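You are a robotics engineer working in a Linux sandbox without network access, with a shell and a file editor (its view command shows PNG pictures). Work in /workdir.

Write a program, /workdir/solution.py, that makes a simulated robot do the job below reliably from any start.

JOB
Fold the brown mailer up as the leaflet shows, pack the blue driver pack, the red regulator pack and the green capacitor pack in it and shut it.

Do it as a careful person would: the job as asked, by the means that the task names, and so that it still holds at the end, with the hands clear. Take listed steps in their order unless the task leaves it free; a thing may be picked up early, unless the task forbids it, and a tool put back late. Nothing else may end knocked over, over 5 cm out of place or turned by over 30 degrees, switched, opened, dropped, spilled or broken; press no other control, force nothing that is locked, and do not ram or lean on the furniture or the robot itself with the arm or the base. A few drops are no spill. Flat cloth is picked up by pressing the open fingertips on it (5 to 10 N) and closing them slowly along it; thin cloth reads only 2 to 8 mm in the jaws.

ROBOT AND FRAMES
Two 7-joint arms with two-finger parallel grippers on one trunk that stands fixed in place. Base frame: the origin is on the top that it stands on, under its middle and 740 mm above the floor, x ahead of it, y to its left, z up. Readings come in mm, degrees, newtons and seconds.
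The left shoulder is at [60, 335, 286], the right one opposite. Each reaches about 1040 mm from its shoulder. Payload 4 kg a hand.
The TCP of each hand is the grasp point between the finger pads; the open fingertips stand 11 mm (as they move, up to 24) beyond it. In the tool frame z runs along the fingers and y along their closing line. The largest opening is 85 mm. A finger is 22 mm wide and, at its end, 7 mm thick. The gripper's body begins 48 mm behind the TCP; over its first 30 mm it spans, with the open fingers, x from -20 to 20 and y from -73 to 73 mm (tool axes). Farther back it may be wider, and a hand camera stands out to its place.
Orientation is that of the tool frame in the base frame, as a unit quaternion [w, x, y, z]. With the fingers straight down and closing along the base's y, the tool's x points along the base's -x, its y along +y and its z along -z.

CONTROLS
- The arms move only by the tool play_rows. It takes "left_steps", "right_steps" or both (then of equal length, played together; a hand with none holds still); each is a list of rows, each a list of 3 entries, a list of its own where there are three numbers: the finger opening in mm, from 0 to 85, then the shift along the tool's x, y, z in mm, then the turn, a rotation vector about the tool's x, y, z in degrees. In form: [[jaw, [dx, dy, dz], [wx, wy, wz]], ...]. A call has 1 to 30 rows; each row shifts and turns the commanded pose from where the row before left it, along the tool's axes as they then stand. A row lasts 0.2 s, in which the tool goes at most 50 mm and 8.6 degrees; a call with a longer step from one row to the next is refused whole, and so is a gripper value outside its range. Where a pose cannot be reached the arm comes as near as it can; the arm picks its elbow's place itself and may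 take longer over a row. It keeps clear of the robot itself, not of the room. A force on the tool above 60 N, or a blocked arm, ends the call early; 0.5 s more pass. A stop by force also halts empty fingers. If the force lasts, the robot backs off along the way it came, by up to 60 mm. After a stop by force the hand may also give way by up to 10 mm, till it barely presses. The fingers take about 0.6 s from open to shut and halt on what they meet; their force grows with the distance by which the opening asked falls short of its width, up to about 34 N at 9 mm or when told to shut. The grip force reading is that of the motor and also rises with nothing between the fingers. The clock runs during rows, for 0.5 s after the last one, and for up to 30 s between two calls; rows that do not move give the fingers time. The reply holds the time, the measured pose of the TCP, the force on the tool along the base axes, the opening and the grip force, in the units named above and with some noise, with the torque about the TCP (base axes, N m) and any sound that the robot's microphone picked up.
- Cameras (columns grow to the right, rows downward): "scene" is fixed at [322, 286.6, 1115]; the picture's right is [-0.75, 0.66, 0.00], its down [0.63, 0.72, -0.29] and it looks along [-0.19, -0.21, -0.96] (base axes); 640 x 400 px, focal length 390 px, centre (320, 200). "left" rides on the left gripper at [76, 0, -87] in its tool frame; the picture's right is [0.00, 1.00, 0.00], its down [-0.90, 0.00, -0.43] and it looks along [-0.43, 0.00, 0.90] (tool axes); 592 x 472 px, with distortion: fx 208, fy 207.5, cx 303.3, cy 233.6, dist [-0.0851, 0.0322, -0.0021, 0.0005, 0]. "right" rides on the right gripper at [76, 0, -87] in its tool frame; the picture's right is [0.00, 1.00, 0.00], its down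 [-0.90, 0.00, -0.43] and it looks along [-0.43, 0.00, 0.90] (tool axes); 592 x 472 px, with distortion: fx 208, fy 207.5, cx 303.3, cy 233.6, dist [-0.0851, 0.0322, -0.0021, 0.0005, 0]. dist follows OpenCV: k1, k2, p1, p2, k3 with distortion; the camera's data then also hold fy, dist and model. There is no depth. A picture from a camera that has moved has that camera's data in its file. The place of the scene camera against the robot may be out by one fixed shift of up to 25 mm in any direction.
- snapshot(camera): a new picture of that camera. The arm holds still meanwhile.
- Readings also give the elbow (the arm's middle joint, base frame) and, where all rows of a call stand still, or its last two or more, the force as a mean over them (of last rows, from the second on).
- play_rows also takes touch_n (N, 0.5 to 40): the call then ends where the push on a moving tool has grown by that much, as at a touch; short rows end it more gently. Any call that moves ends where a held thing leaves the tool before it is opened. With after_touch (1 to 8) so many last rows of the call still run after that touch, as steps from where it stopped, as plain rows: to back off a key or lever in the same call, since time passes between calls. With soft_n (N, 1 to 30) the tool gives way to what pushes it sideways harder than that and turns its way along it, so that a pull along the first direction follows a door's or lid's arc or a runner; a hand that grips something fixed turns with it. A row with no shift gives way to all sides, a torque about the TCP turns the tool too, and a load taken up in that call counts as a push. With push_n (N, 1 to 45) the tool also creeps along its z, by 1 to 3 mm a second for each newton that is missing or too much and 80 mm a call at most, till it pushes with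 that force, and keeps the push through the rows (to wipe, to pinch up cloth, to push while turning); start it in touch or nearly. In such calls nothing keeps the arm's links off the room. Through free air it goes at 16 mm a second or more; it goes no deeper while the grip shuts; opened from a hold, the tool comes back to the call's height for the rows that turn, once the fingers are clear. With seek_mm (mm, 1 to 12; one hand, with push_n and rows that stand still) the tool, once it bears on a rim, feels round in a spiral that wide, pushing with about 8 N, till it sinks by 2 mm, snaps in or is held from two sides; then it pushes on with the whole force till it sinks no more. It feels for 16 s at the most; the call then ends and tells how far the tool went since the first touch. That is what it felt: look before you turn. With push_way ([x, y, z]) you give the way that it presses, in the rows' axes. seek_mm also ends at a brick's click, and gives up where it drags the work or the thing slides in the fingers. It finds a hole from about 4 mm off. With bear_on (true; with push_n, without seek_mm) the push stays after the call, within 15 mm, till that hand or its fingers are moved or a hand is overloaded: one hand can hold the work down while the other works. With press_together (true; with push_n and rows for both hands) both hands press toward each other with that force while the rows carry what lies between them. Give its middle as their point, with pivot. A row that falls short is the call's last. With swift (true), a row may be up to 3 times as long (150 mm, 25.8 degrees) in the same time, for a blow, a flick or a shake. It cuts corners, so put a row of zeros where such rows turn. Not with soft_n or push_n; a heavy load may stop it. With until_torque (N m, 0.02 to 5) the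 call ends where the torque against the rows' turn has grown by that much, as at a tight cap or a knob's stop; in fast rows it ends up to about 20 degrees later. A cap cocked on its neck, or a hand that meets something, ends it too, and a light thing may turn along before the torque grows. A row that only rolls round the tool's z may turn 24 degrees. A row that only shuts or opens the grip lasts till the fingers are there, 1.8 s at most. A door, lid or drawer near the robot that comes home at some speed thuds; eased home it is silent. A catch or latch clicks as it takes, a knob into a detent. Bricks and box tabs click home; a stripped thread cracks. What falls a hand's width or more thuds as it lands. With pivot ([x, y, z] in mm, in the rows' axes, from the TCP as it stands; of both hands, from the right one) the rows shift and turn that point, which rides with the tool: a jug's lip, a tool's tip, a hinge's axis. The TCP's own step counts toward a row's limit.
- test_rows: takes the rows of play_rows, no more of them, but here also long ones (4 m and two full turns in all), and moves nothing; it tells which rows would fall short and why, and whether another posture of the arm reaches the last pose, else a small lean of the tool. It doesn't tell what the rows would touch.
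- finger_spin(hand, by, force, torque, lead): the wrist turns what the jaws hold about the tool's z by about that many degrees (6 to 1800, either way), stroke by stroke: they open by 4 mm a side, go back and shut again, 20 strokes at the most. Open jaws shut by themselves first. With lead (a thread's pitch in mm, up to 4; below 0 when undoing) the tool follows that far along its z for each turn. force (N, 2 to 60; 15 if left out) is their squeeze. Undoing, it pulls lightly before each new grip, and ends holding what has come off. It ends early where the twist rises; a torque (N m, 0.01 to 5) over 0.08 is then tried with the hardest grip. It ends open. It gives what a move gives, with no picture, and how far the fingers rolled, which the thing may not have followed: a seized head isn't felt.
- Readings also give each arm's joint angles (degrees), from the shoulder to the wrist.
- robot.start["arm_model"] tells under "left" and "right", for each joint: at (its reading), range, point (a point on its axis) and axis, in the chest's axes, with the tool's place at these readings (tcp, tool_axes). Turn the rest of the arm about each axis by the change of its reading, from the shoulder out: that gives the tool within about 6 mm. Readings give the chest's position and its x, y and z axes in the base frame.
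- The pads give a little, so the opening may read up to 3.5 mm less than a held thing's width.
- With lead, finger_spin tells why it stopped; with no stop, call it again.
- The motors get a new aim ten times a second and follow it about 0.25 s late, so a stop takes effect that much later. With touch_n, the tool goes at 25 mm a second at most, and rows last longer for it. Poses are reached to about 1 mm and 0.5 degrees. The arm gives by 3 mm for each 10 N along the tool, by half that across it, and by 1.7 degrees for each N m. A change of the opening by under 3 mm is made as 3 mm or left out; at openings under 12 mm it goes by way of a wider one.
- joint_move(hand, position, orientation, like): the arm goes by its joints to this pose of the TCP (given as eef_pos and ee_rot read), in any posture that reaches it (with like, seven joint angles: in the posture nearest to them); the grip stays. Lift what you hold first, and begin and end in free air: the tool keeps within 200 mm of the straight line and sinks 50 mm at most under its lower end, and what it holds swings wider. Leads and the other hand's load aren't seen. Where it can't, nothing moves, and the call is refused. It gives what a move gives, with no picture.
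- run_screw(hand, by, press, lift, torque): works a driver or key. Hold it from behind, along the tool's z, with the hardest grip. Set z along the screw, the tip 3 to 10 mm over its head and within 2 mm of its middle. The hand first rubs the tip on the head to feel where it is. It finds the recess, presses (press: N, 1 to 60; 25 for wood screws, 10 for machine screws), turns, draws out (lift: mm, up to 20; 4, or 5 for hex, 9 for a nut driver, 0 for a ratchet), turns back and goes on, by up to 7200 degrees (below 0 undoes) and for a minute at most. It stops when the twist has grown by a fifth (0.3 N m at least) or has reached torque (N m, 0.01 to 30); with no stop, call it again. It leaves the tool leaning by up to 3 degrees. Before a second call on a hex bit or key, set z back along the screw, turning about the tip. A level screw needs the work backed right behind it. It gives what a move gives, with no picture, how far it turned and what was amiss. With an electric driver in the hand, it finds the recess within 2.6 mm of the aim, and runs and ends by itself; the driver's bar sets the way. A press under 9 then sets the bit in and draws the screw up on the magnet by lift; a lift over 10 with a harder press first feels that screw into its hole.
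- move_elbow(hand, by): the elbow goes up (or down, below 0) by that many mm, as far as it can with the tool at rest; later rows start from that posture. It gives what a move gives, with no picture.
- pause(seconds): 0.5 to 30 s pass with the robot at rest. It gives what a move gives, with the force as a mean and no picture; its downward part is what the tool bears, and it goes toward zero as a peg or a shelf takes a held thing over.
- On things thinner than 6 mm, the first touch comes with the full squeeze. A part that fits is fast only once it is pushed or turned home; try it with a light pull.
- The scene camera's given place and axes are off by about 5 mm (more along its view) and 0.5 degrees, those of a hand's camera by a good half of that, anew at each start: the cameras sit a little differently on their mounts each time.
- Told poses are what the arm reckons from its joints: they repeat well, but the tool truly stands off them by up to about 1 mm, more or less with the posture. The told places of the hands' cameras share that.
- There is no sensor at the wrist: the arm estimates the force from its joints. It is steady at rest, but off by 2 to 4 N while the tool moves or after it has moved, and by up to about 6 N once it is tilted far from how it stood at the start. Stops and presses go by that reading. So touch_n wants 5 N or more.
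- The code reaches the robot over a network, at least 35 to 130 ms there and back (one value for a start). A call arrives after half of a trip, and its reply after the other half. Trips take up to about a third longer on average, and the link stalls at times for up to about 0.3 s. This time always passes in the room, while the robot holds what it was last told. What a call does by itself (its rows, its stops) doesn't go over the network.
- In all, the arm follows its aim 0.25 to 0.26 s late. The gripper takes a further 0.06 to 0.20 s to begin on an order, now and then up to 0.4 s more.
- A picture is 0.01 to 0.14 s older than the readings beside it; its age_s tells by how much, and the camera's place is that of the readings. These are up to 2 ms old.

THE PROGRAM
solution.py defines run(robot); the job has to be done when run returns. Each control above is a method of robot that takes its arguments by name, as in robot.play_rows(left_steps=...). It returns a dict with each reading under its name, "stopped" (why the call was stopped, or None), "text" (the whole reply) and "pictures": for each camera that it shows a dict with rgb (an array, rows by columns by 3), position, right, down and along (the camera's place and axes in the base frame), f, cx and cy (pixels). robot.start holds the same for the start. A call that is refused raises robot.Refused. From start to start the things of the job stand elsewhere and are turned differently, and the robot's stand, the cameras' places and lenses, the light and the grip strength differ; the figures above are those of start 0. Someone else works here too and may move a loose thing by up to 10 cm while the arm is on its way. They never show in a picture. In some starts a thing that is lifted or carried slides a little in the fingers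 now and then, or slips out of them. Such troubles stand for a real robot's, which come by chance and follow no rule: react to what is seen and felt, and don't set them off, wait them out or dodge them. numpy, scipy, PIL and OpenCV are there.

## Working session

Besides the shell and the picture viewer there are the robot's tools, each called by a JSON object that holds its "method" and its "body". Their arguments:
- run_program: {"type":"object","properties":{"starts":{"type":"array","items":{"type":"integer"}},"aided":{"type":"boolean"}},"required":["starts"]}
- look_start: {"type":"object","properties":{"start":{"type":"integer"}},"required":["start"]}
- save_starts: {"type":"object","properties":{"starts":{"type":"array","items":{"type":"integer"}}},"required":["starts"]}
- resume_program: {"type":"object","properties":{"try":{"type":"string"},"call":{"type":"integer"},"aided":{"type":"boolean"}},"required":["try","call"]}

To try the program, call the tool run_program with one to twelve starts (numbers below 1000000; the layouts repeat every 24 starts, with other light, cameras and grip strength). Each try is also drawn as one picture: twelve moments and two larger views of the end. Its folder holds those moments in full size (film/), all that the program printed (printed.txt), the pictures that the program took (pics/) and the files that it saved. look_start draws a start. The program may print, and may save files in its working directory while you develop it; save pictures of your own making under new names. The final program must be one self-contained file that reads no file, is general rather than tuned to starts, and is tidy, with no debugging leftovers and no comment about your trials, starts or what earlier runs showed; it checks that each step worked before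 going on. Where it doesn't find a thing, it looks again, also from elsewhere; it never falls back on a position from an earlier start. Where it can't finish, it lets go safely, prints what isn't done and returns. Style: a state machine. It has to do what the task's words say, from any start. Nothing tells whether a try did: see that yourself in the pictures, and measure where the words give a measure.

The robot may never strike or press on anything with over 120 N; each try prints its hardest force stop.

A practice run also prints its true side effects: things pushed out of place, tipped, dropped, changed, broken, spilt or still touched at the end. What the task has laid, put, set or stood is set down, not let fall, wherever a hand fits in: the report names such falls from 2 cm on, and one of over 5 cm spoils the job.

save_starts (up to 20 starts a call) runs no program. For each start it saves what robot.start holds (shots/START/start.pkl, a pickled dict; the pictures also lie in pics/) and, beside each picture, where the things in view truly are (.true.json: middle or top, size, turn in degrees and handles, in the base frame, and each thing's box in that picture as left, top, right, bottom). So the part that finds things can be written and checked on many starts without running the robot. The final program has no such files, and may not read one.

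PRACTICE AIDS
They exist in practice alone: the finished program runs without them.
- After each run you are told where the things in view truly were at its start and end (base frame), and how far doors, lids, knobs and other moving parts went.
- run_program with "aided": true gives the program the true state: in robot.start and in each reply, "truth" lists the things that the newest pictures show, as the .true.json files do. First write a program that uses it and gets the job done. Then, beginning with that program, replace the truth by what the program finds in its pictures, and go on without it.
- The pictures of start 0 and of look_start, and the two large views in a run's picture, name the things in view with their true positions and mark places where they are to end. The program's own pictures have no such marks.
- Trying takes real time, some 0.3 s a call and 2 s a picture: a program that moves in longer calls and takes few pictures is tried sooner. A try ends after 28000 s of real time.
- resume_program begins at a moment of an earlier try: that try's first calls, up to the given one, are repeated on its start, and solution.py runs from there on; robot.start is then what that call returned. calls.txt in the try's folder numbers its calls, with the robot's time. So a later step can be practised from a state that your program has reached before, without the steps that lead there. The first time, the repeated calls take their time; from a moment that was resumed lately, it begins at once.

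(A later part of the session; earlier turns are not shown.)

```bash
cd /workdir; cat dev/f_ops.py
```

```text
# ---------------------------------------------------------------- hand paths, in the mailer's frame

CLEAR_HEIGHT = 330.0
SQUARE = 88.5
FRONT_CREASE, BACK_CREASE = vec(0, -HALF_WIDTH, CARD / 2), vec(0, HALF_WIDTH, CARD / 2)


class Way:
    """One way to do a step: the stages of the working hand's path, the other hand's holds, the points
    that need the table under them, and the take of a pack that the mailer has to leave room for."""

    def __init__(self, stages, holds=(), feet=(), take=None):
        self.stages, self.holds, self.feet, self.take = stages, holds, feet, take
        self.work = [pose for stage in stages for pose in stage]


def way_up(pose):
    """Straight up till the hand is over the mailer, then on to the clear height, turning upright."""
    righted = Rotation.align_vectors([-EZ], [pose.axes[:, 2]])[0].as_matrix() @ pose.axes
    return [pose.raised(200), Pose(pose.raised(CLEAR_HEIGHT).at, righted, pose.jaw)]


def from_above(path):
    return [*way_up(path[0])[::-1], *path, *way_up(path[-1])]


def corner_at(point, axes, corner=(0, 0), jaw=0.0, rows=1):
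    """The pose that puts a point of the fingertips (x and y in the tool's frame) at `point`."""
    return Pose(np.asarray(point, float) - axes @ vec(*corner, tip_reach(jaw)), axes, jaw, rows)


class Crease:
    """A crease lying on the table, with the fingertip poses for raising the panel beyond it."""

    def __init__(self, point, out):
        self.point, self.out = vec(*point, 0), vec(*out, 0)

    def tip(self, far, high, tilt, rows=1):
        """Shut fingers leaning outward, their leading edge so far out from the crease and so high."""
        axes = lean(self.out, tilt) @ upright(self.out)
        return corner_at(self.point + far * self.out + high * EZ, axes, (-FINGER_HALF_WIDTH, 0), rows=rows)

    def behind(self, radius, angle, tilt, rows=1):
        """The leading edge on the outer face of the panel when that stands at `angle`."""
        return self.tip(radius * cos(angle) + CARD / 2 * sin(angle),
                        CARD / 2 + radius * sin(angle) - CARD / 2 * cos(angle), tilt, rows)


def press(point, axes, depth):
    """Comes down on the card with shut fingers and bears on it."""
    return [tip_at(point + lift * EZ, axes, toward=(-EZ,), rows=rows) for lift, rows in ((80, 1), (7, 1), (-depth, 3))]


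def pinch(shut, jaw):
    return [shut.back(75, jaw), shut.moved(jaw=jaw), shut.moved(rows=4)]


def front_pinches(height, jaw):
    """The ways to take the standing front wall by its faces, each under (x, camera side, lean)."""
    choices = [(s * x, s * camera, s * tilt) for s in (1, -1)
               for x, camera, tilt in ((45, -1, 20), (45, 1, 20), (25, 1, 0), (25, -1, 30))]
    return {(x, camera, tilt): pinch(corner_at((x, -HALF_WIDTH, height), lean(EX, tilt) @ upright(camera * EX))
                                     .swung(EX, FRONT_CREASE, 90 - SQUARE), jaw)
            for x, camera, tilt in choices}


DEEP_PINCHES, SHALLOW_PINCHES = front_pinches(14, 45), front_pinches(52, 32)


def cages():
    """Pairs of paths that each slide a fingertip into a nook of the flat blank, so that the two carry it."""
    nooks = {"wing": ((172, 138), (124, 132)), "flap": ((125, 275), (95, 246.5)), "ear": ((188, -94), (162, -68.5))}

    def slide(name, side, camera):
        start, end = (vec(side * x, y, 0) for x, y in nooks[name])
        return [corner_at(point + z * EZ, upright(camera * EX), rows=rows)
                for point, z, rows in ((start, 70, 1), (start, 7, 1), (start, -0.5, 2), (end, -0.5, 6))]

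    slides = {key: slide(*key) for key in product(nooks, (1, -1), (1, -1))}
    return [(slides[a], slides[b]) for a in slides for b in slides if a[1] != b[1] and "wing" in (a[0], b[0])]


CAGES = cages()


def pushing(angles, name, x, y, axes, top=None, rows=1):
    """Shut fingers against the outer face of a panel, the middle of their tips level with the panel's
    point (x, y). `top` is the y of a free edge that the fingers cross."""
    frame, shift = panel_frames(angles)[name]
    corners = tip_corners(axes, 0.0) @ frame
    middle = corners.mean(0)
    corners = corners - middle
    if top is not None:
        shaft = -axes[:, 2] @ frame
        corners = np.vstack([corners, corners + np.outer((top - y - corners[:, 1]) / shaft[1], shaft)])
    return Pose(frame @ (vec(x, y, -corners[:, 2].max()) - middle) + shift, axes, 0.0, rows)


def front_wall_ways(angles, floor):
    """Lifts the wall's edge by friction, gets under it, and folds it so far over that it springs back upright."""
    ways = []
    for s in (1, -1):
        crease = Crease((-25 * s, -HALF_WIDTH), (0, -1))
        lift = [crease.tip(74, 25, 0), crease.tip(74, 8, 0), crease.tip(74, floor, 0, 2), crease.tip(74, floor, 0),
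                crease.tip(58, floor, 0, 3), crease.tip(58, floor, 0, 4),
                *[crease.behind(58, a, 0) for a in (5, 12, 20, 28, 36, 45)], crease.behind(58, 45, 0, 12),
                crease.behind(80, 45, 0)]
        fold = [crease.tip(85, 20, 25), crease.tip(80, 9, 25), crease.tip(62, 9, 25)]
        fold += [crease.behind(52, a, tilt) for a, tilt in ((20, 25), (30, 30), (45, 35), (60, 35), (75, 35), (90, 35),
                                                            (105, 35), (120, 32), (135, 28), (147, 24), (159, 22))]
        leave = [fold[-1].kept(7.5), *[crease.behind(52, a, 30) for a in (135, 120, 105, 90, 70)], crease.tip(45, 70, 30)]
        stages = [(lift if angles["front"] < 15 else []) + fold + leave]
        for toward, tilt, camera in ((45, 15, 0), (45, 15, 90), (45, 15, 180), (0, 25, 0), (0, 25, 90), (0, 13, 90)):
            axes = lean(vec(s * cos(toward), sin(toward), 0), tilt) @ upright((s * cos(camera), sin(camera)))
            ways.append(Way(stages, [press(vec(20 * s, 42, CARD), axes, 14)], feet=[(20 * s, 42), (0, -30)]))
    return ways


def tipped(pose, side, degrees):
    """The pose of a hand that holds the mailer once that is tipped up at one side."""
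    return pose.swung(EY, vec(-side * HALF_LENGTH, 0, 0), -degrees * side)


def back_wall_ways():
    """Tips the blank sideways to get under the flap, raises lid and wall together, then comes in
    low behind the wall and folds that over."""
    ways = []
    hold = press(vec(0, -10, CARD), lean(-EY, 17) @ upright(-EY), 11)
    for side in (1, -1):
        crease = Crease((42 * side, HALF_WIDTH), (0, 1))
        under = [crease.tip(265, 50, 38), crease.tip(265, 15, 38), crease.tip(228, 15, 38)]
        fold = [crease.behind(*step) for step in ((224, 5, 38), (220, 15, 38), (218, 30, 40), (216, 45, 45), (216, 60, 45),
                                                  (216, 75, 45), (216, 90, 45), (216, 102, 45), (216, 102, 45, 12),
                                                  (216, 80, 50), (216, 60, 55), (200, 35, 55))]
        low = [crease.behind(*step) for step in ((55, 55, 55), (55, 70, 55), (52, 85, 50), (52, 100, 45), (52, 115, 40),
                                                 (52, 128, 35), (52, 138, 30))]
        fold += [crease.tip(90, 48, 55), *low, low[-1].kept(7.5), *low[-2::-1], crease.tip(90, 40, 55), crease.tip(190, 60, 55)]
        for (x, _, _), grip in DEEP_PINCHES.items():
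            if x * side > 0:
                ways.append(Way([under, fold], [grip, [tipped(grip[-1], side, 12)], hold], feet=[(0, -50), (0, 30)]))
    return ways


def ear_path(angles, wall, side):
    """Swings an ear round its crease from behind, far enough for it to spring back square."""
    if wall == "back":
        steps = ((0, 36, 40, 5), (30, 32, 40, 8), (60, 28, 38, 10), (90, 22, 35, 12), (120, 20, 30, 14),
                 (140, 20, 27, 15), (157, 20, 25, 15))
    else:
        steps = [(a, 38, 15, ahead) for a, ahead in ((-35, 5), (0, 5), (30, 3), (60, 0), (90, 0), (120, 0), (140, 0), (155, 0))]
    way, out, name = (1 if wall == "back" else -1), side * EX, (wall + " ear", side)
    sweep = [pushing({**angles, name: angle}, name, side * (EAR_CREASE + 38), way * (HALF_WIDTH + high),
                     lean(out, tilt) @ lean(-EY, ahead) @ upright(out), top=way * (HALF_WIDTH + 62))
             for angle, high, tilt, ahead in steps]
    first, last = sweep[0].moved((0, 14 * way, 0)), sweep[-4].moved(15 * out)
    return [first.back(70), first, *sweep, sweep[-1].kept(4.5), *sweep[-2:-5:-1], last, last.back(70)]


def ear_ways(angles, side, walls):
    angles = {**angles, "front": SQUARE}
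    stages = [ear_path(angles, wall, side) for wall in walls]
    return [Way([[path[0].moved((0, 0, 50)), *path] for path in stages], [grip])
            for (x, _, tilt), grip in DEEP_PINCHES.items() if x * side < 0 and tilt != 0]


def roll_pose(side, x, z, tilt, jaw, back=True, rows=1):
    """The tip of the finger nearer the middle at (x, z), by its back or by its pad."""
    axes = lean(side * EX, tilt) @ upright(-EY)
    inner = -np.sign(side * axes[0, 1])
    return corner_at((side * x, -8, z), axes, (0, inner * (jaw / 2 + FINGER_THICKNESS * back)), jaw, rows)


def roll_stages(side):
    """Gets under the inner wall, carries it up and over, and pinches it against the outer wall."""
    under = [roll_pose(side, x, z, 40, 0) for x, z in ((265, 60), (262, 10), (222, 10))]
    up = [roll_pose(side, 98 + r * cos(a), 1.5 + r * sin(a), tilt, jaw) for a, r, tilt, jaw in
          ((12, 122, 40, 0), (25, 120, 40, 0), (40, 119, 40, 0), (55, 118, 38, 30), (70, 117, 34, 60),
           (85, 116, 30, 60), (100, 114, 28, 60))]
    over = [roll_pose(side, 93 - 50 * sin(a), 68 + 50 * cos(a), tilt, jaw, rows=2) for a, tilt, jaw in
            ((40, 28, 60), (60, 28, 60), (80, 25, 58), (100, 20, 52))]
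    down = [roll_pose(side, x, z, tilt, jaw, False, 3) for x, z, tilt, jaw in
            ((52, 45, 14, 50), (51, 31, 8, 51), (60, 18, 3, 41), (72, 11, 0, 28), (82, 10, 0, 18))]
    shut = corner_at((side * 94.5, -8, 10), upright(-EY), rows=5)
    seat = [shut, shut.moved(jaw=6, rows=6), shut.moved((0, 0, -7), 6, 4), shut.moved((0, 0, -2), 26, 4),
            shut.moved((0, 0, 74), 26)]
    return [under, up + over + down, seat]


def side_ways(angles, side):
    """The first side is rolled with the back wall held square by its far ear, the second by the front wall."""
    stages = roll_stages(side)
    if angles["inner", -side] > 45:
        return [Way(stages, [grip, [tipped(grip[-1], side, 8)]])
                for (x, _, tilt), grip in DEEP_PINCHES.items() if x * side < 0 and tilt != 0]
    ways = []
    for ahead in (20, 30):
        shut = corner_at((-side * EAR_CREASE, 28, 30), lean(-EY, ahead) @ upright(-EY))
        rise = [shut.swung(EX, BACK_CREASE, a - 90, 2) for a in np.linspace(angles["back"], SQUARE + 2, 5)]
        ways.append(Way(stages, [pinch(rise[0], 40) + rise[1:], [tipped(rise[-1], side, 8)]]))
    return ways


class Grasp:
    """A way to hold a pack across its width or by its ends, in the pack's frame. The hand leans along the
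    pads; where it comes in askew, the shutting fingers turn the pack straight."""

    def __init__(self, name, camera, tilt, skew=0, by_ends=False):
        self.name, self.tilt, self.skew, self.width = name, tilt, skew, PACKS[name][0 if by_ends else 1]
        axes = turn(EZ, 90 * by_ends) @ lean(EX, tilt) @ upright(camera * EX)
        self.shut = tip_at(vec(0, 0, 8), axes, self.width, toward=(-EZ,)).moved(jaw=0, rows=4)
        wide = min(85, self.width + 30 + abs(skew))
        self.take = Place(0, 0, skew).poses([self.shut.moved((0, 0, 70), wide), self.shut.moved(jaw=wide), self.shut])

    def put(self, place, height):
        """Down from above and away again, with the pack's underside coming to rest at `height`."""
        down = place.poses([self.shut.moved((0, 0, height))])[0]
        return [down.moved((0, 0, 100 - height)), down, down.moved(jaw=self.width + 10, rows=4),
                down.moved((0, 0, 100 - height), self.width + 10)]


def grasps(name, tilts):
    return [Grasp(name, camera, tilt) for tilt in tilts for camera in (1, -1)]


def awkward_grasps(name):
    turns = [(skew, False) for skew in (20, -20, 38, -38)] + [(0, True)] * int(PACKS[name][0] < 80)
    return [Grasp(name, camera, tilt, *how) for tilt in ALL_TILTS for camera in (1, -1) for how in turns]


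PACKING_TILTS = (0, 20, -20, 33, -33)
ALL_TILTS = (*PACKING_TILTS, 45, -45, 55, -55)
BERTHS = {"red": (-33, 2, 90, CARD), "green": (28, 2, 90, CARD), "blue": (0, -8, 0, CARD + 22)}


def packing_ways(take):
    """Red and green lie across the box and blue along it on top of them; the hand keeps off the lid."""
    x, y, yaw, height = BERTHS[take.grasp.name]
    ways = []
    for berth in (Place(x, y, yaw), Place(x, y, yaw + 180)):
        path = take.grasp.put(berth, height)
        camera, _, fingers = path[0].axes.T
        if fingers[1] > -0.01 and (camera[1] < 0.1 or fingers[1] > 0.3):
            ways.append(Way([path], take=take))
    return ways


def with_panel(angles, name, path):
    """Poses given on the flat blank, carried along with one of its panels."""
    axes, shift = panel_frames(angles)[name]
    return [Pose(axes @ pose.at + shift, axes @ pose.axes, pose.jaw, pose.rows) for pose in path]


def edgewise(side, slope, camera):
    """Tool axes for straddling the flat blank from one side of its far end."""
    z, x = vec(-side * cos(slope), -sin(slope), 0), camera * vec(-side * sin(slope), cos(slope), 0)
    return np.column_stack([x, np.cross(z, x), z])


def far_pinches(side):
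    return [grip for (x, _, tilt), grip in SHALLOW_PINCHES.items() if x * side < 0 and tilt != 0]


def flap_ways(angles):
    """Takes the tuck flap by a corner and turns it round its crease."""
    ways = []
    for side, slope, camera in product((1, -1), (20, 45), (1, -1)):
        shut = corner_at((58 * side, 275, CARD / 2), edgewise(side, slope, camera))
        take = with_panel(angles, "flap", pinch(shut, 45))
        over, back = ([with_panel({**angles, "flap": a}, "flap", [shut])[0] for a in np.linspace(start, end, count)[1:]]
                      for start, end, count in ((angles["flap"], 116, 13), (116, 70, 6)))
        opened = back[-1].moved(jaw=35, rows=4)
        stages = [take, [*over, over[-1].kept(5), *back, opened, opened.back(75)]]
        ways += [Way(stages, [grip]) for grip in far_pinches(side)]
    return ways


def wing_ways(angles, side, fold):
    """One finger swings the wing round its crease, and squeezes it toward the other, which is behind the lid."""
    ways = []
    for slope, camera in product((30, 45), (1, -1)):
        axes = edgewise(side, slope, camera)

        def at(angle, jaw=None, rows=1, radius=42):
            out, normal = vec(side * cos(angle), 0, sin(angle)), vec(-side * sin(angle), 0, cos(angle))
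            point = vec(side * WING_CREASE, 185, CARD / 2) + radius * out - CARD / 2 * normal
            jaw = point[2] if jaw is None else jaw
            edge = np.sign(axes[2, 1]) * (jaw / 2 + FINGER_THICKNESS * (angle < 90))
            return corner_at(point, axes, (camera * FINGER_HALF_WIDTH, edge), jaw, rows)

        sweep = [at(a, 60) for a in (-20, 0, 20, 40, 60, 80, 100)] + [at(a, jaw, 2) for a, jaw in ((115, 48), (130, 38))]
        squeeze = [at(fold - 8, rows=2), at(fold, rows=2), at(fold, rows=33)]
        leave = [at(130, 38, 2), at(115, 48, 2), at(100, 60, 2), at(75, 60, 2)]
        path = with_panel(angles, "lid", [sweep[0].back(60), *sweep, *squeeze, *leave, leave[-1].back(60)])
        ways += [Way([path], [grip]) for grip in far_pinches(side)]
    return ways


def lid_pose(angles, camera, lid, tilt, jaw, short=35, rows=1):
    """One fingertip on the lid, so far short of the flap's crease, and the other ahead of it."""
    axes = lean(EY, tilt) @ upright(camera * EX)
    point = on_panel({**angles, "lid": lid}, "lid", 0, 241 - short, 0)
    return corner_at(point, axes, (0, np.sign(axes[1, 1]) * jaw / 2), jaw, rows)


def wedge_pose(angles, camera, lid, flap):
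    """One fingertip on the lid and one on the flap, which sets both their angles."""
    angles = {**angles, "lid": lid, "flap": flap}
    chord = on_panel(angles, "flap", 0, 241 + 38, 0) - on_panel(angles, "lid", 0, 241 - 35, 0)
    return lid_pose(angles, camera, lid, np.degrees(np.arctan2(chord[2], -chord[1])), np.linalg.norm(chord), rows=3)


def lid_ways(angles):
    """Brings the lid down with the flap held in behind the front wall, while the other hand bears on a side wall."""
    ways = []
    for side in (1, -1):
        camera = -side
        push = [lid_pose(angles, camera, *step) for step in
                ((min(angles["lid"], 0) - 8, 42, 85, 22), (0, 42, 85, 25), (15, 36, 85, 28), (30, 28, 85, 33))]
        tuck = [wedge_pose(angles, camera, lid, flap) for lid, flap in
                ((33, 68), (39, 84), (45, 98), (50, 107), (54, 112), (60, 112), (67, 112))]
        shut = [lid_pose(angles, camera, lid, tilt, tuck[-1].jaw, rows=3) for lid, tilt in ((73, -23), (78, -13), (84, -4), (90, 0))]
        stages = [[push[0].back(60), *push], tuck, [*shut, shut[-1].moved((0, 0, -7), rows=3)]]
        for tilt in (20, 30):
            axes = lean(side * EX, tilt) @ upright(side * EX)
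            hold = [corner_at((side * 99, -14, 70 + lift), axes, (-5, 0), 55, rows) for lift, rows in ((60, 1), (7, 1), (-12, 3))]
            ways.append(Way(stages, [hold], feet=[(side * 80, -14)]))
    return ways
```

```bash
cd /workdir; cat dev/g_plan.py
```

```text
# ---------------------------------------------------------------- choosing where and how to do a step

REGRIP_COST, PACK_COST = 300.0, 600.0
LEAST_SLACK, EASY_SLACK = 6.0, 18.0
SITE_STEP, SITE_TURN = 20.0, 7.5
UPPER_BALLS = 11


class Room:
    """What is known of the table: where it bears, what stands on it, and how far ahead the hands may go."""

    CELL, CORNER, SHAPE = 5.0, vec(-300, -1100), (220, 440)
    CLUTTER_HEIGHT = 300.0

    def __init__(self, top, clutter, far):
        self.support = self.CELL * (ndimage.distance_transform_edt(top) - ndimage.distance_transform_edt(~top))
        self.clear = self.CELL * ndimage.distance_transform_edt(~clutter)
        self.far = float(far)

    @classmethod
    def cells(cls):
        return np.dstack([cls.CORNER + cls.CELL * np.stack(np.indices(cls.SHAPE), -1), np.zeros(cls.SHAPE)])

    @classmethod
    def index(cls, points):
        i, j = (np.clip((points[..., k] - float(cls.CORNER[k])) / cls.CELL + 0.5, 0, cls.SHAPE[k] - 1).astype(np.int32)
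                for k in (0, 1))
        return i * cls.SHAPE[1] + j

    def inside(self, points):
        """How far inside the table's edge these points are."""
        return self.support.take(self.index(points))

    def clutter_gap(self, points, radii=0.0):
        aside = np.maximum(self.clear.take(self.index(points)), points[..., 2] - self.CLUTTER_HEIGHT)
        return np.minimum(aside, self.far - points[..., 0]) - radii


def post_gap(points, radii=0.0, bases=HANDS):
    """Distance to the robot's mast and to the bases of its arms."""
    x, y, z = np.moveaxis(points, -1, 0)
    apart = np.sqrt(x ** 2 + y ** 2) - 25 - np.float32(25) * (z - radii < 120)
    for hand in bases:
        apart = np.minimum(apart, np.maximum(np.sqrt((x - 60) ** 2 + (y - 330 * SIDE[hand]) ** 2) - 52, z - 345))
    return apart - radii


def pack_gap(name, place, points, radii=0.0):
    outside = np.maximum(np.abs(place.from_base(points) - PACKS[name][2] / 2 * EZ) - PACKS[name] / 2, 0)
    return np.sqrt(dot(outside, outside)) - radii


class Sites:
    """Many places of the mailer at once, as rows of x, y and turn."""

    def __init__(self, rows):
        self.rows = np.atleast_2d(np.asarray(rows, float))
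        self.origins = np.float32(self.rows * (1, 1, 0))
        c, s = cos(self.rows[:, 2]), sin(self.rows[:, 2])
        self.axes = np.float32([[c, -s, 0 * c], [s, c, 0 * c], [0 * c, 0 * c, 0 * c + 1]]).transpose(2, 0, 1)

    def points(self, points):
        return np.float32(points) @ self.axes.transpose(0, 2, 1) + self.origins[:, None]


class Reach:
    """One hand's path at each of some sites: its slack, the joint angles, and the room that the arm takes."""

    def __init__(self, arm, room, path, sites):
        at, axes = sampled(path)
        at, axes = sites.points(at), sites.axes[:, None] @ np.float32(axes)
        self.slack, self.joints, elbow, wrist = arm.follow(at, axes)
        rows = np.flatnonzero(self.slack >= LEAST_SLACK)
        balls = arm.balls(at[rows], axes[rows], elbow[rows], wrist[rows])
        free = np.minimum(room.clutter_gap(balls, ARM_BALLS), post_gap(balls, ARM_BALLS, [OTHER[arm.hand]]))
        own = post_gap(balls[:, :, 8:], ARM_BALLS[8:], [arm.hand])
        self.slack[rows] = np.minimum(self.slack[rows], np.minimum(free.min((1, 2)), own.min((1, 2))) / 2)
        self.balls = np.zeros((len(at), *balls.shape[1:]), np.float32)
        self.balls[rows] = balls
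        self.lowest = int(at[0, :, 2].argmin())

    def gap_to(self, other, rows):
        """Between either arm and all of the other, which is at its lowest; the ways themselves keep
        the two grippers apart."""
        mine, theirs = self.balls[rows], other.balls[rows, other.lowest][:, None]
        upper, lower = slice(UPPER_BALLS), slice(UPPER_BALLS, None)
        return np.minimum(gap(mine[..., upper, :], ARM_BALLS[upper], theirs, ARM_BALLS),
                          gap(mine[..., lower, :], ARM_BALLS[lower], theirs[..., upper, :], ARM_BALLS[upper])).min(1)


class Take:
    """A grasp of a loose pack by one hand, with a map of the distance to the room that the hand needs for it."""

    def __init__(self, grasp, hand, reach):
        self.grasp, self.hand = grasp, hand
        self.cost = 3 * (abs(grasp.tilt) + abs(grasp.skew)) + 25 * max(EASY_SLACK - reach.slack[0], 0)
        self.balls = reach.balls[0]

    def room_left(self, points):
        """Least distance from the hand to each set of the mailer's points."""
        near = (self.balls[:, :, 2] - ARM_BALLS < points[..., 2].max()) & (np.arange(len(self.balls)) % 2 == 0)[:, None]
        near[self.balls[:, -1, 2].argmin()] = True
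        balls, radii = self.balls[near], np.broadcast_to(ARM_BALLS, near.shape)[near]
        apart, _ = cKDTree(np.column_stack([balls, np.sqrt(55 ** 2 - radii ** 2)])).query(
            np.concatenate([points, 0 * points[..., :1]], -1), distance_upper_bound=80)
        return apart.min(-1) - 55


class Plan:
    """The way, the hand that does the work, the drags (grip, places) before it, and the packs in the way."""

    def __init__(self, way, worker, drags, blocking):
        self.way, self.worker, self.drags, self.blocking = way, worker, drags, blocking


class Planner:
    def __init__(self, arms, room, place, angles, packs):
        self.arms, self.room, self.place, self.angles = arms, room, place, angles
        self.here = Sites([place.x, place.y, place.yaw])
        cells = Room.cells()
        self.posts = post_gap(cells)
        self.packs = {name: pack_gap(name, at, cells) for name, at in packs.items()}
        self.points = footprint([angles])
        margins, apart = self.margins(self.here, self.points)
        self.allowed = np.minimum(margins - 3, 0)
        self.nearest = {name: min(18, apart[name][0] - 3) for name in apart}

    def margins(self, sites, points):
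        """How well the mailer lies on the table and clears what stands there, and its distance to each pack."""
        corners = sites.points([(x, y, 0) for x in (-HALF_LENGTH, HALF_LENGTH) for y in (-HALF_WIDTH, HALF_WIDTH)])
        placed = sites.points(points)
        cells = Room.index(placed)
        return (np.column_stack([self.room.inside(corners).min(1) + 20,
                                 np.minimum(self.room.clear.take(cells), self.room.far - placed[..., 0]).min(1) - 15,
                                 self.posts.take(cells[:, points[:, 2] > 6]).min(1, initial=99) - 10]),
                {name: apart.take(cells[:, points[:, 2] < 35]).min(1) for name, apart in self.packs.items()})

    def choices(self, sites, ways, points):
        """For each way and working hand: the cost of doing it at each site, and the packs that it would touch."""
        margins, apart = self.margins(sites, points)
        stands = np.flatnonzero((margins >= self.allowed).all(1))
        if len(stands) == 0:
            return
        count, sites, reaches = len(margins), Sites(sites.rows[stands]), {}

        def reach(hand, path):
            key = (hand, id(path[0]), len(path))
            if key not in reaches:
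                reaches[key] = Reach(self.arms[hand], self.room, from_above(path), sites)
            return reaches[key]

        for way, worker in [(way, worker) for way in ways for worker in ([way.take.hand] if way.take else HANDS)]:
            work = reach(worker, way.work)
            borne = self.room.inside(sites.points([(x, y, 0) for x, y in [(0, 0), *way.feet]])).min(1) > 20
            slack = np.where(borne, work.slack, -1)
            rows = np.flatnonzero(slack >= LEAST_SLACK)
            if way.take and len(rows):
                rows = rows[way.take.room_left(sites.points(points[points[:, 2] > 8])[rows]) > 6]
            for hold in way.holds:
                if len(rows):
                    held = reach(OTHER[worker], hold)
                    rows = rows[held.slack[rows] >= LEAST_SLACK]
                    slack[rows] = np.minimum.reduce([slack[rows], held.slack[rows], work.gap_to(held, rows) / 2])
                    rows = rows[slack[rows] >= LEAST_SLACK]
            if len(rows):
                balls, radii = work.balls[rows, :, 8:], ARM_BALLS[8:]
                cells, over = Room.index(balls), np.maximum(balls[..., 2] - 22, 0)
                hits = {name: apart[name] < self.nearest[name] for name in self.packs}
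                for name, field in self.packs.items():
                    hits[name][stands[rows]] |= (np.hypot(field.take(cells), over) - radii).min((1, 2)) < 8
                cost = np.full(count, np.inf)
                cost[stands[rows]] = (way.take.cost if way.take else 0) + 25 * np.maximum(EASY_SLACK - slack[rows], 0)
                yield way, worker, cost + PACK_COST * sum(hits.values()), hits

    def grid(self):
        """The sites that the mailer could be slid to, with their numbers on a lattice through its place."""
        x, y = (start + SITE_STEP * np.arange(np.floor((min(low, start) - start) / SITE_STEP),
                                              np.ceil((max(high, start) - start) / SITE_STEP) + 1)
                for start, low, high in ((self.place.x, 130, 450), (self.place.y, -300, 300)))
        rows = np.stack(np.meshgrid(x, y, self.place.yaw + np.arange(0, 360, SITE_TURN), indexing="ij"), -1)
        near = self.room.inside(rows) > min(40, self.room.inside(self.place.origin) - 1)
        margins, apart = self.margins(Sites(rows[near]), self.points)
        near[near] = stands = (margins >= self.allowed).all(1)
        numbers = np.full(near.shape, -1)
        numbers[near] = np.arange(near.sum())
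        return Sites(rows[near]), numbers, {name: apart[name][stands] < self.nearest[name] for name in apart}

    def routes(self, sites, numbers, touched, grips, holding):
        """Least cost of getting to each site with each grip (the last layer: with none), and the way back."""
        count, start = len(sites.rows), int(np.abs(sites.rows - self.here.rows).sum(1).argmin())
        pairs = np.vstack([np.column_stack([a.ravel(), b.ravel()]) for a, b in
                           ((numbers[:-1], numbers[1:]), (numbers[:, :-1], numbers[:, 1:]), (numbers, np.roll(numbers, 1, 2)))])
        pairs = pairs[(pairs >= 0).all(1)]
        pairs = np.vstack([pairs, pairs[:, ::-1]])
        hits = sum(touched.values()) + np.zeros(count)
        weights = SITE_STEP + PACK_COST * np.maximum(hits[pairs[:, 1]] - hits[pairs[:, 0]], 0)
        free, edges, usable = len(grips) * count, [], []
        for layer, grip in enumerate(grips):
            reaches = [Reach(self.arms[hand], self.room, [way_up(path[0])[-1], path[-1]], sites)
                       for hand, path in grip.items()]
            slack = np.min([reach.slack for reach in reaches], 0)
            if len(reaches) == 2:
                rows = np.flatnonzero(slack >= LEAST_SLACK)
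                slack[rows] = np.minimum(slack[rows], reaches[0].gap_to(reaches[1], rows) / 2)
            joints = np.hstack([reach.joints[:, -1, 3:] for reach in reaches])
            able = slack >= LEAST_SLACK
            kept = able[pairs].all(1) & (np.abs(joints[pairs[:, 0]] - joints[pairs[:, 1]]).max(1) < 40)
            strain = np.maximum(EASY_SLACK - slack[pairs[kept, 1]], 0)
            nodes = np.flatnonzero(able)
            edges += [np.column_stack([pairs[kept] + layer * count, weights[kept] + strain]),
                      np.column_stack([nodes + free, nodes + layer * count, np.full(len(nodes), REGRIP_COST)]),
                      np.column_stack([nodes + layer * count, nodes + free, np.ones(len(nodes))])]
            usable.append(able)
        source = start + (grips.index(holding) * count if holding in grips else free)
        edges = np.vstack(edges + [[(source, start + free, 0.5)]])
        graph = sparse.csr_matrix((edges[:, 2], edges[:, :2].T.astype(int)), shape=(free + count,) * 2)
        cost, before = dijkstra(graph, indices=source, return_predecessors=True)
        return cost.reshape(-1, count), before, usable

    def plan(self, ways, shapes, grips, holding):
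        """The cheapest way to do a step, here or wherever the mailer can be slid to."""
        points = footprint([{**self.angles, **shape} for shape in shapes])

        def layer_of(way, worker):
            grip = {OTHER[worker]: way.holds[0]} if way.holds else None
            return next((i for i, g in enumerate(grips) if same_grip(g, grip)), len(grips))

        def regrip(way, worker):
            return REGRIP_COST * bool(way.holds and not same_grip(holding, {OTHER[worker]: way.holds[0]}))

        best = (np.inf,)
        for way, worker, cost, hits in self.choices(self.here, ways, points):
            if cost[0] + regrip(way, worker) < best[0]:
                best = (cost[0] + regrip(way, worker), cost[0], Plan(way, worker, [], [n for n in hits if hits[n][0]]))
        if best[0] < np.inf and (best[1] < 200 or not grips):
            return best[2]
        if not grips:
            return None
        sites, numbers, touched = self.grid()
        reached, before, usable = self.routes(sites, numbers, touched, grips, holding)
        order = np.argsort(reached[-1])
        order = order[np.isfinite(reached[-1][order])]
        best = (np.inf,)
        for batch in np.array_split(order, len(order) // 800 + 1):
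            if len(batch) == 0 or reached[-1][batch[0]] > best[0]:
                break
            for way, worker, cost, hits in self.choices(Sites(sites.rows[batch]), ways, points):
                layer = layer_of(way, worker)
                total = cost + reached[layer][batch] + REGRIP_COST * bool(way.holds and layer == len(grips))
                i = int(total.argmin())
                if total[i] < best[0]:
                    best = (total[i], way, worker, layer * len(sites.rows) + batch[i], [n for n in hits if hits[n][i]])
        if best[0] == np.inf:
            return None
        _, way, worker, node, blocking = best
        trail = []
        while node >= 0:
            trail.insert(0, divmod(node, len(sites.rows)))
            node = before[node]
        blocking = [name for name, hit in touched.items() if any(hit[site] for _, site in trail)] + blocking
        clear = ~np.any([np.zeros(len(sites.rows), bool), *touched.values()], 0)
        drags = []
        for layer, run in groupby(trail, key=lambda step: step[0]):
            rows = sites.rows[[site for _, site in run]]
            if len(rows) > 1:
                drags.append((grips[layer], straightened(rows, sites.rows[usable[layer] & clear])))
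        return Plan(way, worker, drags, blocking)


def footprint(shapes):
    """The points that the mailer takes up in all these shapes, thinned out."""
    points = np.vstack([mailer_points(shape) for shape in shapes])
    cells = np.column_stack([np.rint(points[:, :2] / 8), np.digitize(points[:, 2], (6, 35))])
    return points[np.unique(cells, axis=0, return_index=True)[1]]


def same_grip(a, b):
    return bool(a and b) and a.keys() == b.keys() and all(a[hand] is b[hand] for hand in a)


def lattice(rows, start):
    steps = np.rint((rows - start) / vec(SITE_STEP, SITE_STEP, SITE_TURN)).astype(int)
    return {(i, j, k % round(360 / SITE_TURN)) for i, j, k in steps}


def straightened(rows, allowed):
    """A lattice route cut short wherever a straight slide stays on allowed sites, as closely spaced places."""
    rows = np.column_stack([rows[:, :2], np.unwrap(rows[:, 2], period=360)])
    allowed, places, i = lattice(allowed, rows[0]), [], 0
    while i < len(rows) - 1:
        j = next(j for j in range(len(rows) - 1, i, -1)
                 if j == i + 1 or lattice(np.linspace(rows[i], rows[j], 3 * (j - i)), rows[0]) <= allowed)
        length = np.linalg.norm(rows[j, :2] - rows[i, :2]) / 16 + abs(rows[j, 2] - rows[i, 2]) / 6
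        places += [Place(*row) for row in np.linspace(rows[i], rows[j], int(length) + 2)[1:]]
        i = j
    return places
```

```bash
cd /workdir; cat dev/h_job.py dev/i_steps.py
```

```text
# ---------------------------------------------------------------- the robot at the table

class Bench:
    """What the robot believes about the things on the table, and the moves that all steps share."""

    def __init__(self, robot):
        self.hands = Hands(robot)
        self.arms = {hand: Arm(hand, robot.start) for hand in HANDS}
        self.room = self.place = self.holding = None
        self.angles = {name: 0.0 for name in PANELS}
        self.loose, self.packed = {}, set()

    def balls(self, hand, path):
        at, axes = sampled(path)
        slack, joints, elbow, wrist = self.arms[hand].follow(at[None], axes[None])
        return slack[0], joints[0], self.arms[hand].balls(at, axes, elbow[0], wrist[0])

    def present_balls(self, hand):
        pose, arm = self.hands.pose(hand), self.arms[hand]
        return arm.balls(pose.at, pose.axes, np.array(self.hands.reading[hand + "_elbow"]),
                         pose.at - arm.tool * pose.axes[:, 2])

    def rise(self, hand):
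        if self.hands.aim[hand].at[2] < CLEAR_HEIGHT - 10:
            self.hands.go(hand, way_up(self.hands.aim[hand]))

    def nearest(self, hand, poses):
        """Of these poses, the one within easy reach that the joints get to soonest."""
        at, axes = np.array([[p.at] for p in poses]), np.array([[p.axes] for p in poses])
        slack, joints, _, _ = self.arms[hand].follow(at, axes)
        best = np.argmin(np.abs(joints[:, 0] - self.hands.joints(hand)).max(1) + 20 * np.maximum(EASY_SLACK - slack, 0))
        return poses[best], joints[best, 0]

    def stand_aside(self, hand):
        spot = vec(400, 430 * SIDE[hand], CLEAR_HEIGHT + 40)
        self.rise(hand)
        if np.linalg.norm(self.hands.pose(hand).at - spot) > 20:
            poses = [Pose(spot, upright((cos(a), sin(a))), 0) for a in range(0, 360, 30)]
            self.hands.joint_move(hand, *self.nearest(hand, poses))

    def make_way(self, hand, path):
        """Sends the other hand aside if it is idle and near this hand's way."""
        other = OTHER[hand]
        if other not in (self.holding or {}):
            _, _, balls = self.balls(hand, [self.hands.aim[hand].raised(CLEAR_HEIGHT), *path])
            if (gap(balls, ARM_BALLS, self.present_balls(other), ARM_BALLS).min() < 50
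                    or SIDE[other] * (self.hands.pose(other).at[1] - path[0].at[1]) < 100):
                self.stand_aside(other)

    def hover(self, hand, path):
        """Takes the hand over the beginning of a path, in the posture that suits all of it."""
        path = from_above(path)
        self.rise(hand)
        self.make_way(hand, path)
        joints = self.balls(hand, path)[1][0]
        try:
            self.hands.joint_move(hand, path[0], joints)
        except Trouble:
            self.stand_aside(hand)
            self.hands.joint_move(hand, path[0], joints)

    def follow(self, hand, path, step=15.0, swing=8.0):
        """Plays a path that is given in the mailer's frame; the way to its beginning is through free air."""
        path = self.place.poses(path)
        self.approach(hand, path[0])
        self.hands.go(hand, path, step, swing)

    def approach(self, hand, pose):
        aim = self.hands.aim[hand]
        if np.linalg.norm(pose.at - aim.at) > 60:
            self.hands.go(hand, [pose.raised(min(200, aim.at[2])), pose])

    def let_go(self):
        for hand, path in (self.holding or {}).items():
            aim = self.hands.aim[hand]
            opened = aim.moved(jaw=path[0].jaw, rows=4 if path[0].jaw else 1)
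            self.hands.go(hand, [opened, opened.back(75), *way_up(opened.back(75))])
        self.holding = None

    def take_hold(self, grip):
        """Holds the mailer as `grip` says (a path for each hand in it), unless that is so already."""
        if same_grip(grip, self.holding):
            return
        self.let_go()
        for hand, path in grip.items():
            self.hover(hand, self.place.poses(path))
            self.confirm(hand)
            self.holding = {**(self.holding or {}), hand: path}
            self.follow(hand, path, 25)
            if path[-1].jaw < path[0].jaw and not 1.0 < self.hands.width(hand) < 9.0:
                raise Trouble("the fingers did not get the card")
        self.holding = grip

    def confirm(self, hand):
        """Looks whether the mailer still lies where the step was planned for."""
        planned = self.place
        self.see_mailer(hand)
        if np.linalg.norm(self.place.origin - planned.origin) > 15 or abs(wrap(self.place.yaw - planned.yaw)) > 6:
            raise Trouble("the mailer is not where it was")

    def drag(self, grip, places):
        self.take_hold(grip)
        stopped = self.hands.play({hand: [place.poses([path[-1].moved()])[0] for place in places]
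                                   for hand, path in grip.items()})
        hand, path = next(iter(grip.items()))
        pose = self.hands.pose(hand)
        spin = pose.axes @ path[-1].axes.T
        yaw = np.degrees(np.arctan2(spin[1, 0], spin[0, 0]))
        self.place = Place(*(pose.at - turn(EZ, yaw) @ path[-1].at)[:2], yaw) if stopped else places[-1]
        if stopped:
            raise Trouble(stopped)

    def grips(self):
        if self.angles["front"] < 60:
            here = Sites([self.place.x, self.place.y, self.place.yaw])
            return [dict(zip(HANDS, cage)) for cage in CAGES
                    if all(self.able(hand, path[-1:], here)[0] >= LEAST_SLACK for hand, path in zip(HANDS, cage))]
        pinches = SHALLOW_PINCHES if self.packed else DEEP_PINCHES
        return [{hand: path} for path in pinches.values() for hand in HANDS]

    def plan(self, ways, shapes=({},)):
        planner = Planner(self.arms, self.room, self.place, self.angles, self.loose)
        return planner.plan(ways, shapes, self.grips(), self.holding)

    def prepare(self, ways, shapes=({},)):
        """Clears the way, slides the mailer to where the step can be done, takes hold of it, and brings
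        the working hand over it. Returns the way chosen and that hand."""
        for _ in range(5):
            plan = self.plan(ways, shapes)
            if plan is None:
                raise Trouble("no place was found where the arms can do this")
            if not plan.blocking:
                break
            self.set_aside(plan.blocking[0], [place.origin for _, places in plan.drags for place in places])
        else:
            raise Trouble("packs keep lying in the way")
        for grip, places in plan.drags:
            self.drag(grip, places)
        if plan.way.holds:
            self.take_hold({OTHER[plan.worker]: plan.way.holds[0]})
            self.hover(plan.worker, self.place.poses(plan.way.work))
            self.confirm(plan.worker)
        else:
            self.let_go()
        return plan.way, plan.worker

    # -- packs

    def able(self, hand, path, sites):
        return Reach(self.arms[hand], self.room, from_above(path), sites).slack

    def takes(self, choices):
        """Those of the grasps that a hand can reach."""
        place = self.loose[choices[0].name]
        reaches = [(grasp, hand, Reach(self.arms[hand], self.room, from_above(grasp.take), Sites([place.x, place.y, place.yaw])))
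                   for grasp in choices for hand in HANDS]
        return [Take(grasp, hand, reach) for grasp, hand, reach in reaches if reach.slack[0] >= LEAST_SLACK]

    def unhindered(self, takes):
        """Those of the takes that keep clear of the mailer, which is slid away first if there are none."""
        for _ in range(2):
            card = self.place.to_base(mailer_points(self.angles))
            clear = [take for take in takes if card[:, 2].max() < 9 or take.room_left(card[card[:, 2] > 8]) > 3]
            if clear or not takes:
                return clear
            plan = self.plan([Way([[Pose(vec(0, 0, CLEAR_HEIGHT), upright(EX), 0)]], take=take) for take in takes[:6]])
            for grip, places in plan.drags if plan else []:
                self.drag(grip, places)
            self.let_go()
        return []

    def pick(self, hand, grasp):
        name = grasp.name
        planned = self.loose[name]
        self.hover(hand, planned.poses(grasp.take))
        self.approach(hand, planned.poses([grasp.take[0].moved((0, 0, 40))])[0])
        self.see_pack(hand, name)
        place = self.loose[name]
        if np.linalg.norm(place.origin - planned.origin) > 25 or abs(wrap(place.yaw - planned.yaw)) > 20:
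            raise Trouble(f"the {name} pack is not where it was")
        self.hands.go(hand, place.poses(grasp.take), 25)
        if abs(self.hands.width(hand) + 1.5 - grasp.width) > 5:
            raise Trouble(f"the fingers did not get the {name} pack")
        self.hands.laden = True

    def carry_path(self, hand, start, goal):
        """A low way over the table that keeps the hand and its load off the mailer and the robot."""
        card = self.place.to_base(mailer_points(self.angles))
        spin = Rotation.from_matrix(goal.axes @ start.axes.T).as_rotvec(degrees=True)[2]
        middle = (start.at + goal.at) / 2
        vias = [middle, *self.place.to_base([(-150, -60, 0), (150, -60, 0)]), *[middle + shift * EX for shift in (80, 160)]]
        best = (np.inf, None)
        for rise, via, swing in product((0, 190), vias, (spin, spin - 360 * np.sign(spin))):
            corners = np.array([start.at, vec(*via[:2], middle[2]), goal.at]) + rise * EZ
            lengths = np.cumsum([0, *np.linalg.norm(np.diff(corners, axis=0), axis=1)]) + np.arange(3)
            path = [Pose([np.interp(share * lengths[-1], lengths, c) for c in corners.T], turn(EZ, share * swing) @ start.axes, 0)
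                    for share in np.linspace(0, 1, int(lengths[-1] / 40 + abs(swing) / 20) + 2)]
            slack, joints, balls = self.balls(hand, [start, *path, goal])
            load = np.array([p.at + 20 * p.axes[:, 2] for p in path])
            free = min(gap(balls, ARM_BALLS, card, 0).min(), post_gap(balls[:, 8:], ARM_BALLS[8:]).min(), post_gap(load, 55).min(),
                       self.room.clutter_gap(balls, ARM_BALLS).min(), self.room.clutter_gap(load, 55).min())
            low = load[np.abs(self.place.from_base(load)[:, :2]).max(1) > 40]
            free = min(free, gap(low, vec(52), card[card[:, 2] > 80], 0) if len(low) and (card[:, 2] > 80).any() else 99)
            overhang = np.maximum(30 - self.room.inside(load), 0).max()
            cost = lengths[-1] + abs(swing) + 3 * rise + 10 * overhang
            if slack >= LEAST_SLACK / 2 and free > 3 and np.abs(joints[0] - self.hands.joints(hand)).max() < 100 and cost < best[0]:
                best = (cost, [*path, goal])
        return best[1]

    def carry(self, hand, grasp, path):
        """Lifts the pack in the hand and takes it over the beginning of `path`."""
        start = self.hands.aim[hand].moved((0, 0, 100))
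        self.hands.go(hand, [start], 30)
        route = self.carry_path(hand, start, path[0])
        if route is None:
            self.hover(hand, path)
            self.approach(hand, path[0])
        else:
            self.make_way(hand, route)
            self.hands.go(hand, route, 30)
        if abs(self.hands.width(hand) + 1.5 - grasp.width) > 5:
            raise Trouble(f"the {grasp.name} pack slipped")

    def set_down(self, hand, path):
        _, down, opened, away = path
        self.hands.go(hand, [down.moved((0, 0, 25))], 25)
        stopped = self.hands.play({hand: [down.moved((0, 0, -2))]}, 5, touch_n=8)
        early = self.hands.pose(hand).at[2] - down.at[2]
        if stopped and early > 14:
            raise Trouble("the pack met something on its way down")
        self.hands.laden = False
        self.hands.go(hand, [self.hands.aim[hand].moved(jaw=opened.jaw, rows=5), away], 25)
        self.rise(hand)

    def set_aside(self, name, busy=()):
        """Moves a loose pack to a spot away from the work, from which a hand can take it nearly upright."""
        self.let_go()
        place = self.loose[name]
        takes = self.unhindered(self.takes(grasps(name, ALL_TILTS)) or self.takes(awkward_grasps(name)))
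        rows = np.array(list(product(range(0, 500, 30), range(-600, 601, 30), range(0, 360, 30))), float)
        spots = np.column_stack([rows[:, :2], np.full(len(rows), 11)])
        card = self.place.to_base(mailer_points(self.angles))
        free = np.min([self.room.inside(spots) + 10, self.room.clutter_gap(spots) - 20, post_gap(spots) - 10,
                       np.linalg.norm(spots[:, None, :2] - card[:, :2], axis=2).min(1) - 20,
                       *[pack_gap(other, at, spots) - 40 for other, at in self.loose.items() if other != name]], 0)
        busy = np.array([vec(250, 0, 0), self.place.origin, *busy])
        away = np.minimum(np.linalg.norm(spots[:, None] - busy, axis=2).min(1), 470)
        cost = 0.15 * np.linalg.norm(spots - place.origin, axis=1) + 0.1 * np.abs(wrap(rows[:, 2] - place.yaw)) - away
        keep = np.flatnonzero(free > 60)
        keep = keep[np.argsort(cost[keep])[:1500]]
        sites, best = Sites(rows[keep]), (np.inf,)
        again = np.max([self.able(hand, [g.shut], sites) for g in grasps(name, (0, 20, -20)) for hand in HANDS], 0)
        for take in takes:
            slack = np.minimum(self.able(take.hand, [take.grasp.shut], sites), again)
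            total = np.where(slack >= LEAST_SLACK + 2, cost[keep] + take.cost / 3, np.inf)
            if total.min() < best[0]:
                best = (total.min(), take.hand, take.grasp, Place(*sites.rows[total.argmin()]))
        if best[0] == np.inf:
            raise Trouble(f"the {name} pack cannot be moved")
        _, hand, grasp, spot = best
        path = grasp.put(spot, 0)
        self.pick(hand, grasp)
        self.carry(hand, grasp, path)
        self.set_down(hand, path)
        self.loose[name] = spot


# ---------------------------------------------------------------- the state machine

class Job(Bench):
    """Each state does one step or finds it done, and returns the state that follows."""

    tries = 0

    def nearer_side(self, sides):
        return max(sides, key=lambda side: side * self.place.axes[0, 0])

    def make_room(self):
        """Packs that lie close to the robot's posts are fetched while the blank is still flat."""
        name = next((name for name in self.loose if not self.takes(grasps(name, PACKING_TILTS))), None)
        if name is None:
            return "front_wall"
        self.set_aside(name)
        return "make_room"

    def front_wall(self):
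        if self.angles["front"] > 83:
            return "back_wall"
        way, worker = self.prepare(front_wall_ways(self.angles, (-1.5, 0.0, -2.5)[self.tries % 3]), [{"front": a} for a in (20, 90, 150)])
        self.follow(worker, way.work)
        self.rise(worker)
        self.let_go()
        self.inspect(["front"])
        return "front_wall"

    def back_wall(self):
        if self.angles["back"] > 52:
            return "ears"
        way, worker = self.prepare(back_wall_ways(), [{"back": a} for a in (8, 30, 60, 90, 130)])
        (under, fold), (grip, tipping, hold), holder = way.stages, way.holds, OTHER[worker]
        self.follow(holder, tipping, 5, 3)
        self.follow(worker, under, 20)
        self.follow(holder, grip[-1:], 5, 3)
        self.let_go()
        self.holding = {worker: under}
        self.hover(holder, self.place.poses(hold))
        self.holding = {holder: hold}
        self.follow(holder, hold, 25)
        self.follow(worker, fold, 25)
        self.rise(worker)
        self.let_go()
        self.inspect(["back", "lid"])
        return "back_wall"

    def ears(self):
        open_ears = {side: [wall for wall in ("back", "front") if self.angles[wall + " ear", side] < 72] for side in (1, -1)}
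        sides = [side for side in (1, -1) if open_ears[side]]
        if not sides:
            return "sides"
        side = self.nearer_side(sides)
        way, worker = self.prepare(ear_ways(self.angles, side, open_ears[side]))
        for stage in way.stages:
            self.follow(worker, stage, 20)
        self.rise(worker)
        self.inspect(["back", ("back ear", side), ("front ear", side)])
        return "ears"

    def sides(self):
        sides = [side for side in (1, -1) if self.angles["inner", side] < 75 or self.angles["outer", side] < 84]
        if not sides:
            return "packs"
        side = self.nearer_side(sides)
        shapes = [{("outer", side): a} for a in (10, 40, 70)] + [{"back": 90}]
        way, worker = self.prepare(side_ways(self.angles, side), shapes)
        (under, roll, seat), (grip, tipping), holder = way.stages, way.holds, OTHER[worker]
        self.follow(holder, tipping, 5, 2)
        self.follow(worker, under, 20)
        self.follow(holder, [grip[-1].moved((0, 0, -1))], 5, 2)
        self.follow(worker, roll)
        self.follow(worker, seat)
        self.rise(worker)
        self.let_go()
        self.inspect(["front", "back", ("outer", side), ("top", side), ("inner", side)])
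        return "sides"

    def packs(self):
        name = next((name for name in PACKS if name not in self.packed), None)
        if name is None:
            return "flap"
        ways = [way for take in self.takes(grasps(name, PACKING_TILTS)) for way in packing_ways(take)]
        if not ways:
            self.set_aside(name)
            return "packs"
        way, hand = self.prepare(ways)
        self.pick(hand, way.take.grasp)
        self.carry(hand, way.take.grasp, self.place.poses(way.work))
        self.confirm(hand)
        self.hands.go(hand, self.place.poses(way.work[:1]))
        self.set_down(hand, self.place.poses(way.work))
        del self.loose[name]
        self.packed.add(name)
        self.inspect([])
        return "packs"

    def flap(self):
        if self.angles["flap"] > 55:
            return "wings"
        way, worker = self.prepare(flap_ways(self.angles))
        take, fold = way.stages
        self.follow(worker, take, 20)
        self.follow(worker, fold, 20)
        self.rise(worker)
        self.inspect(["lid", "flap"])
        return "flap"

    def wings(self):
        sides = [side for side in (1, -1) if self.angles["wing", side] < 88]
        if not sides:
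            return "lid"
        side = self.nearer_side(sides)
        way, worker = self.prepare(wing_ways(self.angles, side, 154))
        self.follow(worker, way.work)
        self.rise(worker)
        self.inspect(["lid", "flap", ("wing", side)])
        return "wings"

    def lid(self):
        if self.angles["lid"] > 84:
            return "done"
        way, worker = self.prepare(lid_ways(self.angles))
        push, tuck, shut = way.stages
        self.follow(worker, push)
        self.follow(worker, tuck)
        self.hands.play({worker: self.place.poses(shut)}, touch_n=14)
        self.hands.wait(7)
        self.hands.go(worker, [self.hands.aim[worker].moved((0, 0, 50), rows=8)])
        self.rise(worker)
        self.let_go()
        self.inspect(["lid", "flap"])
        return "lid"
```

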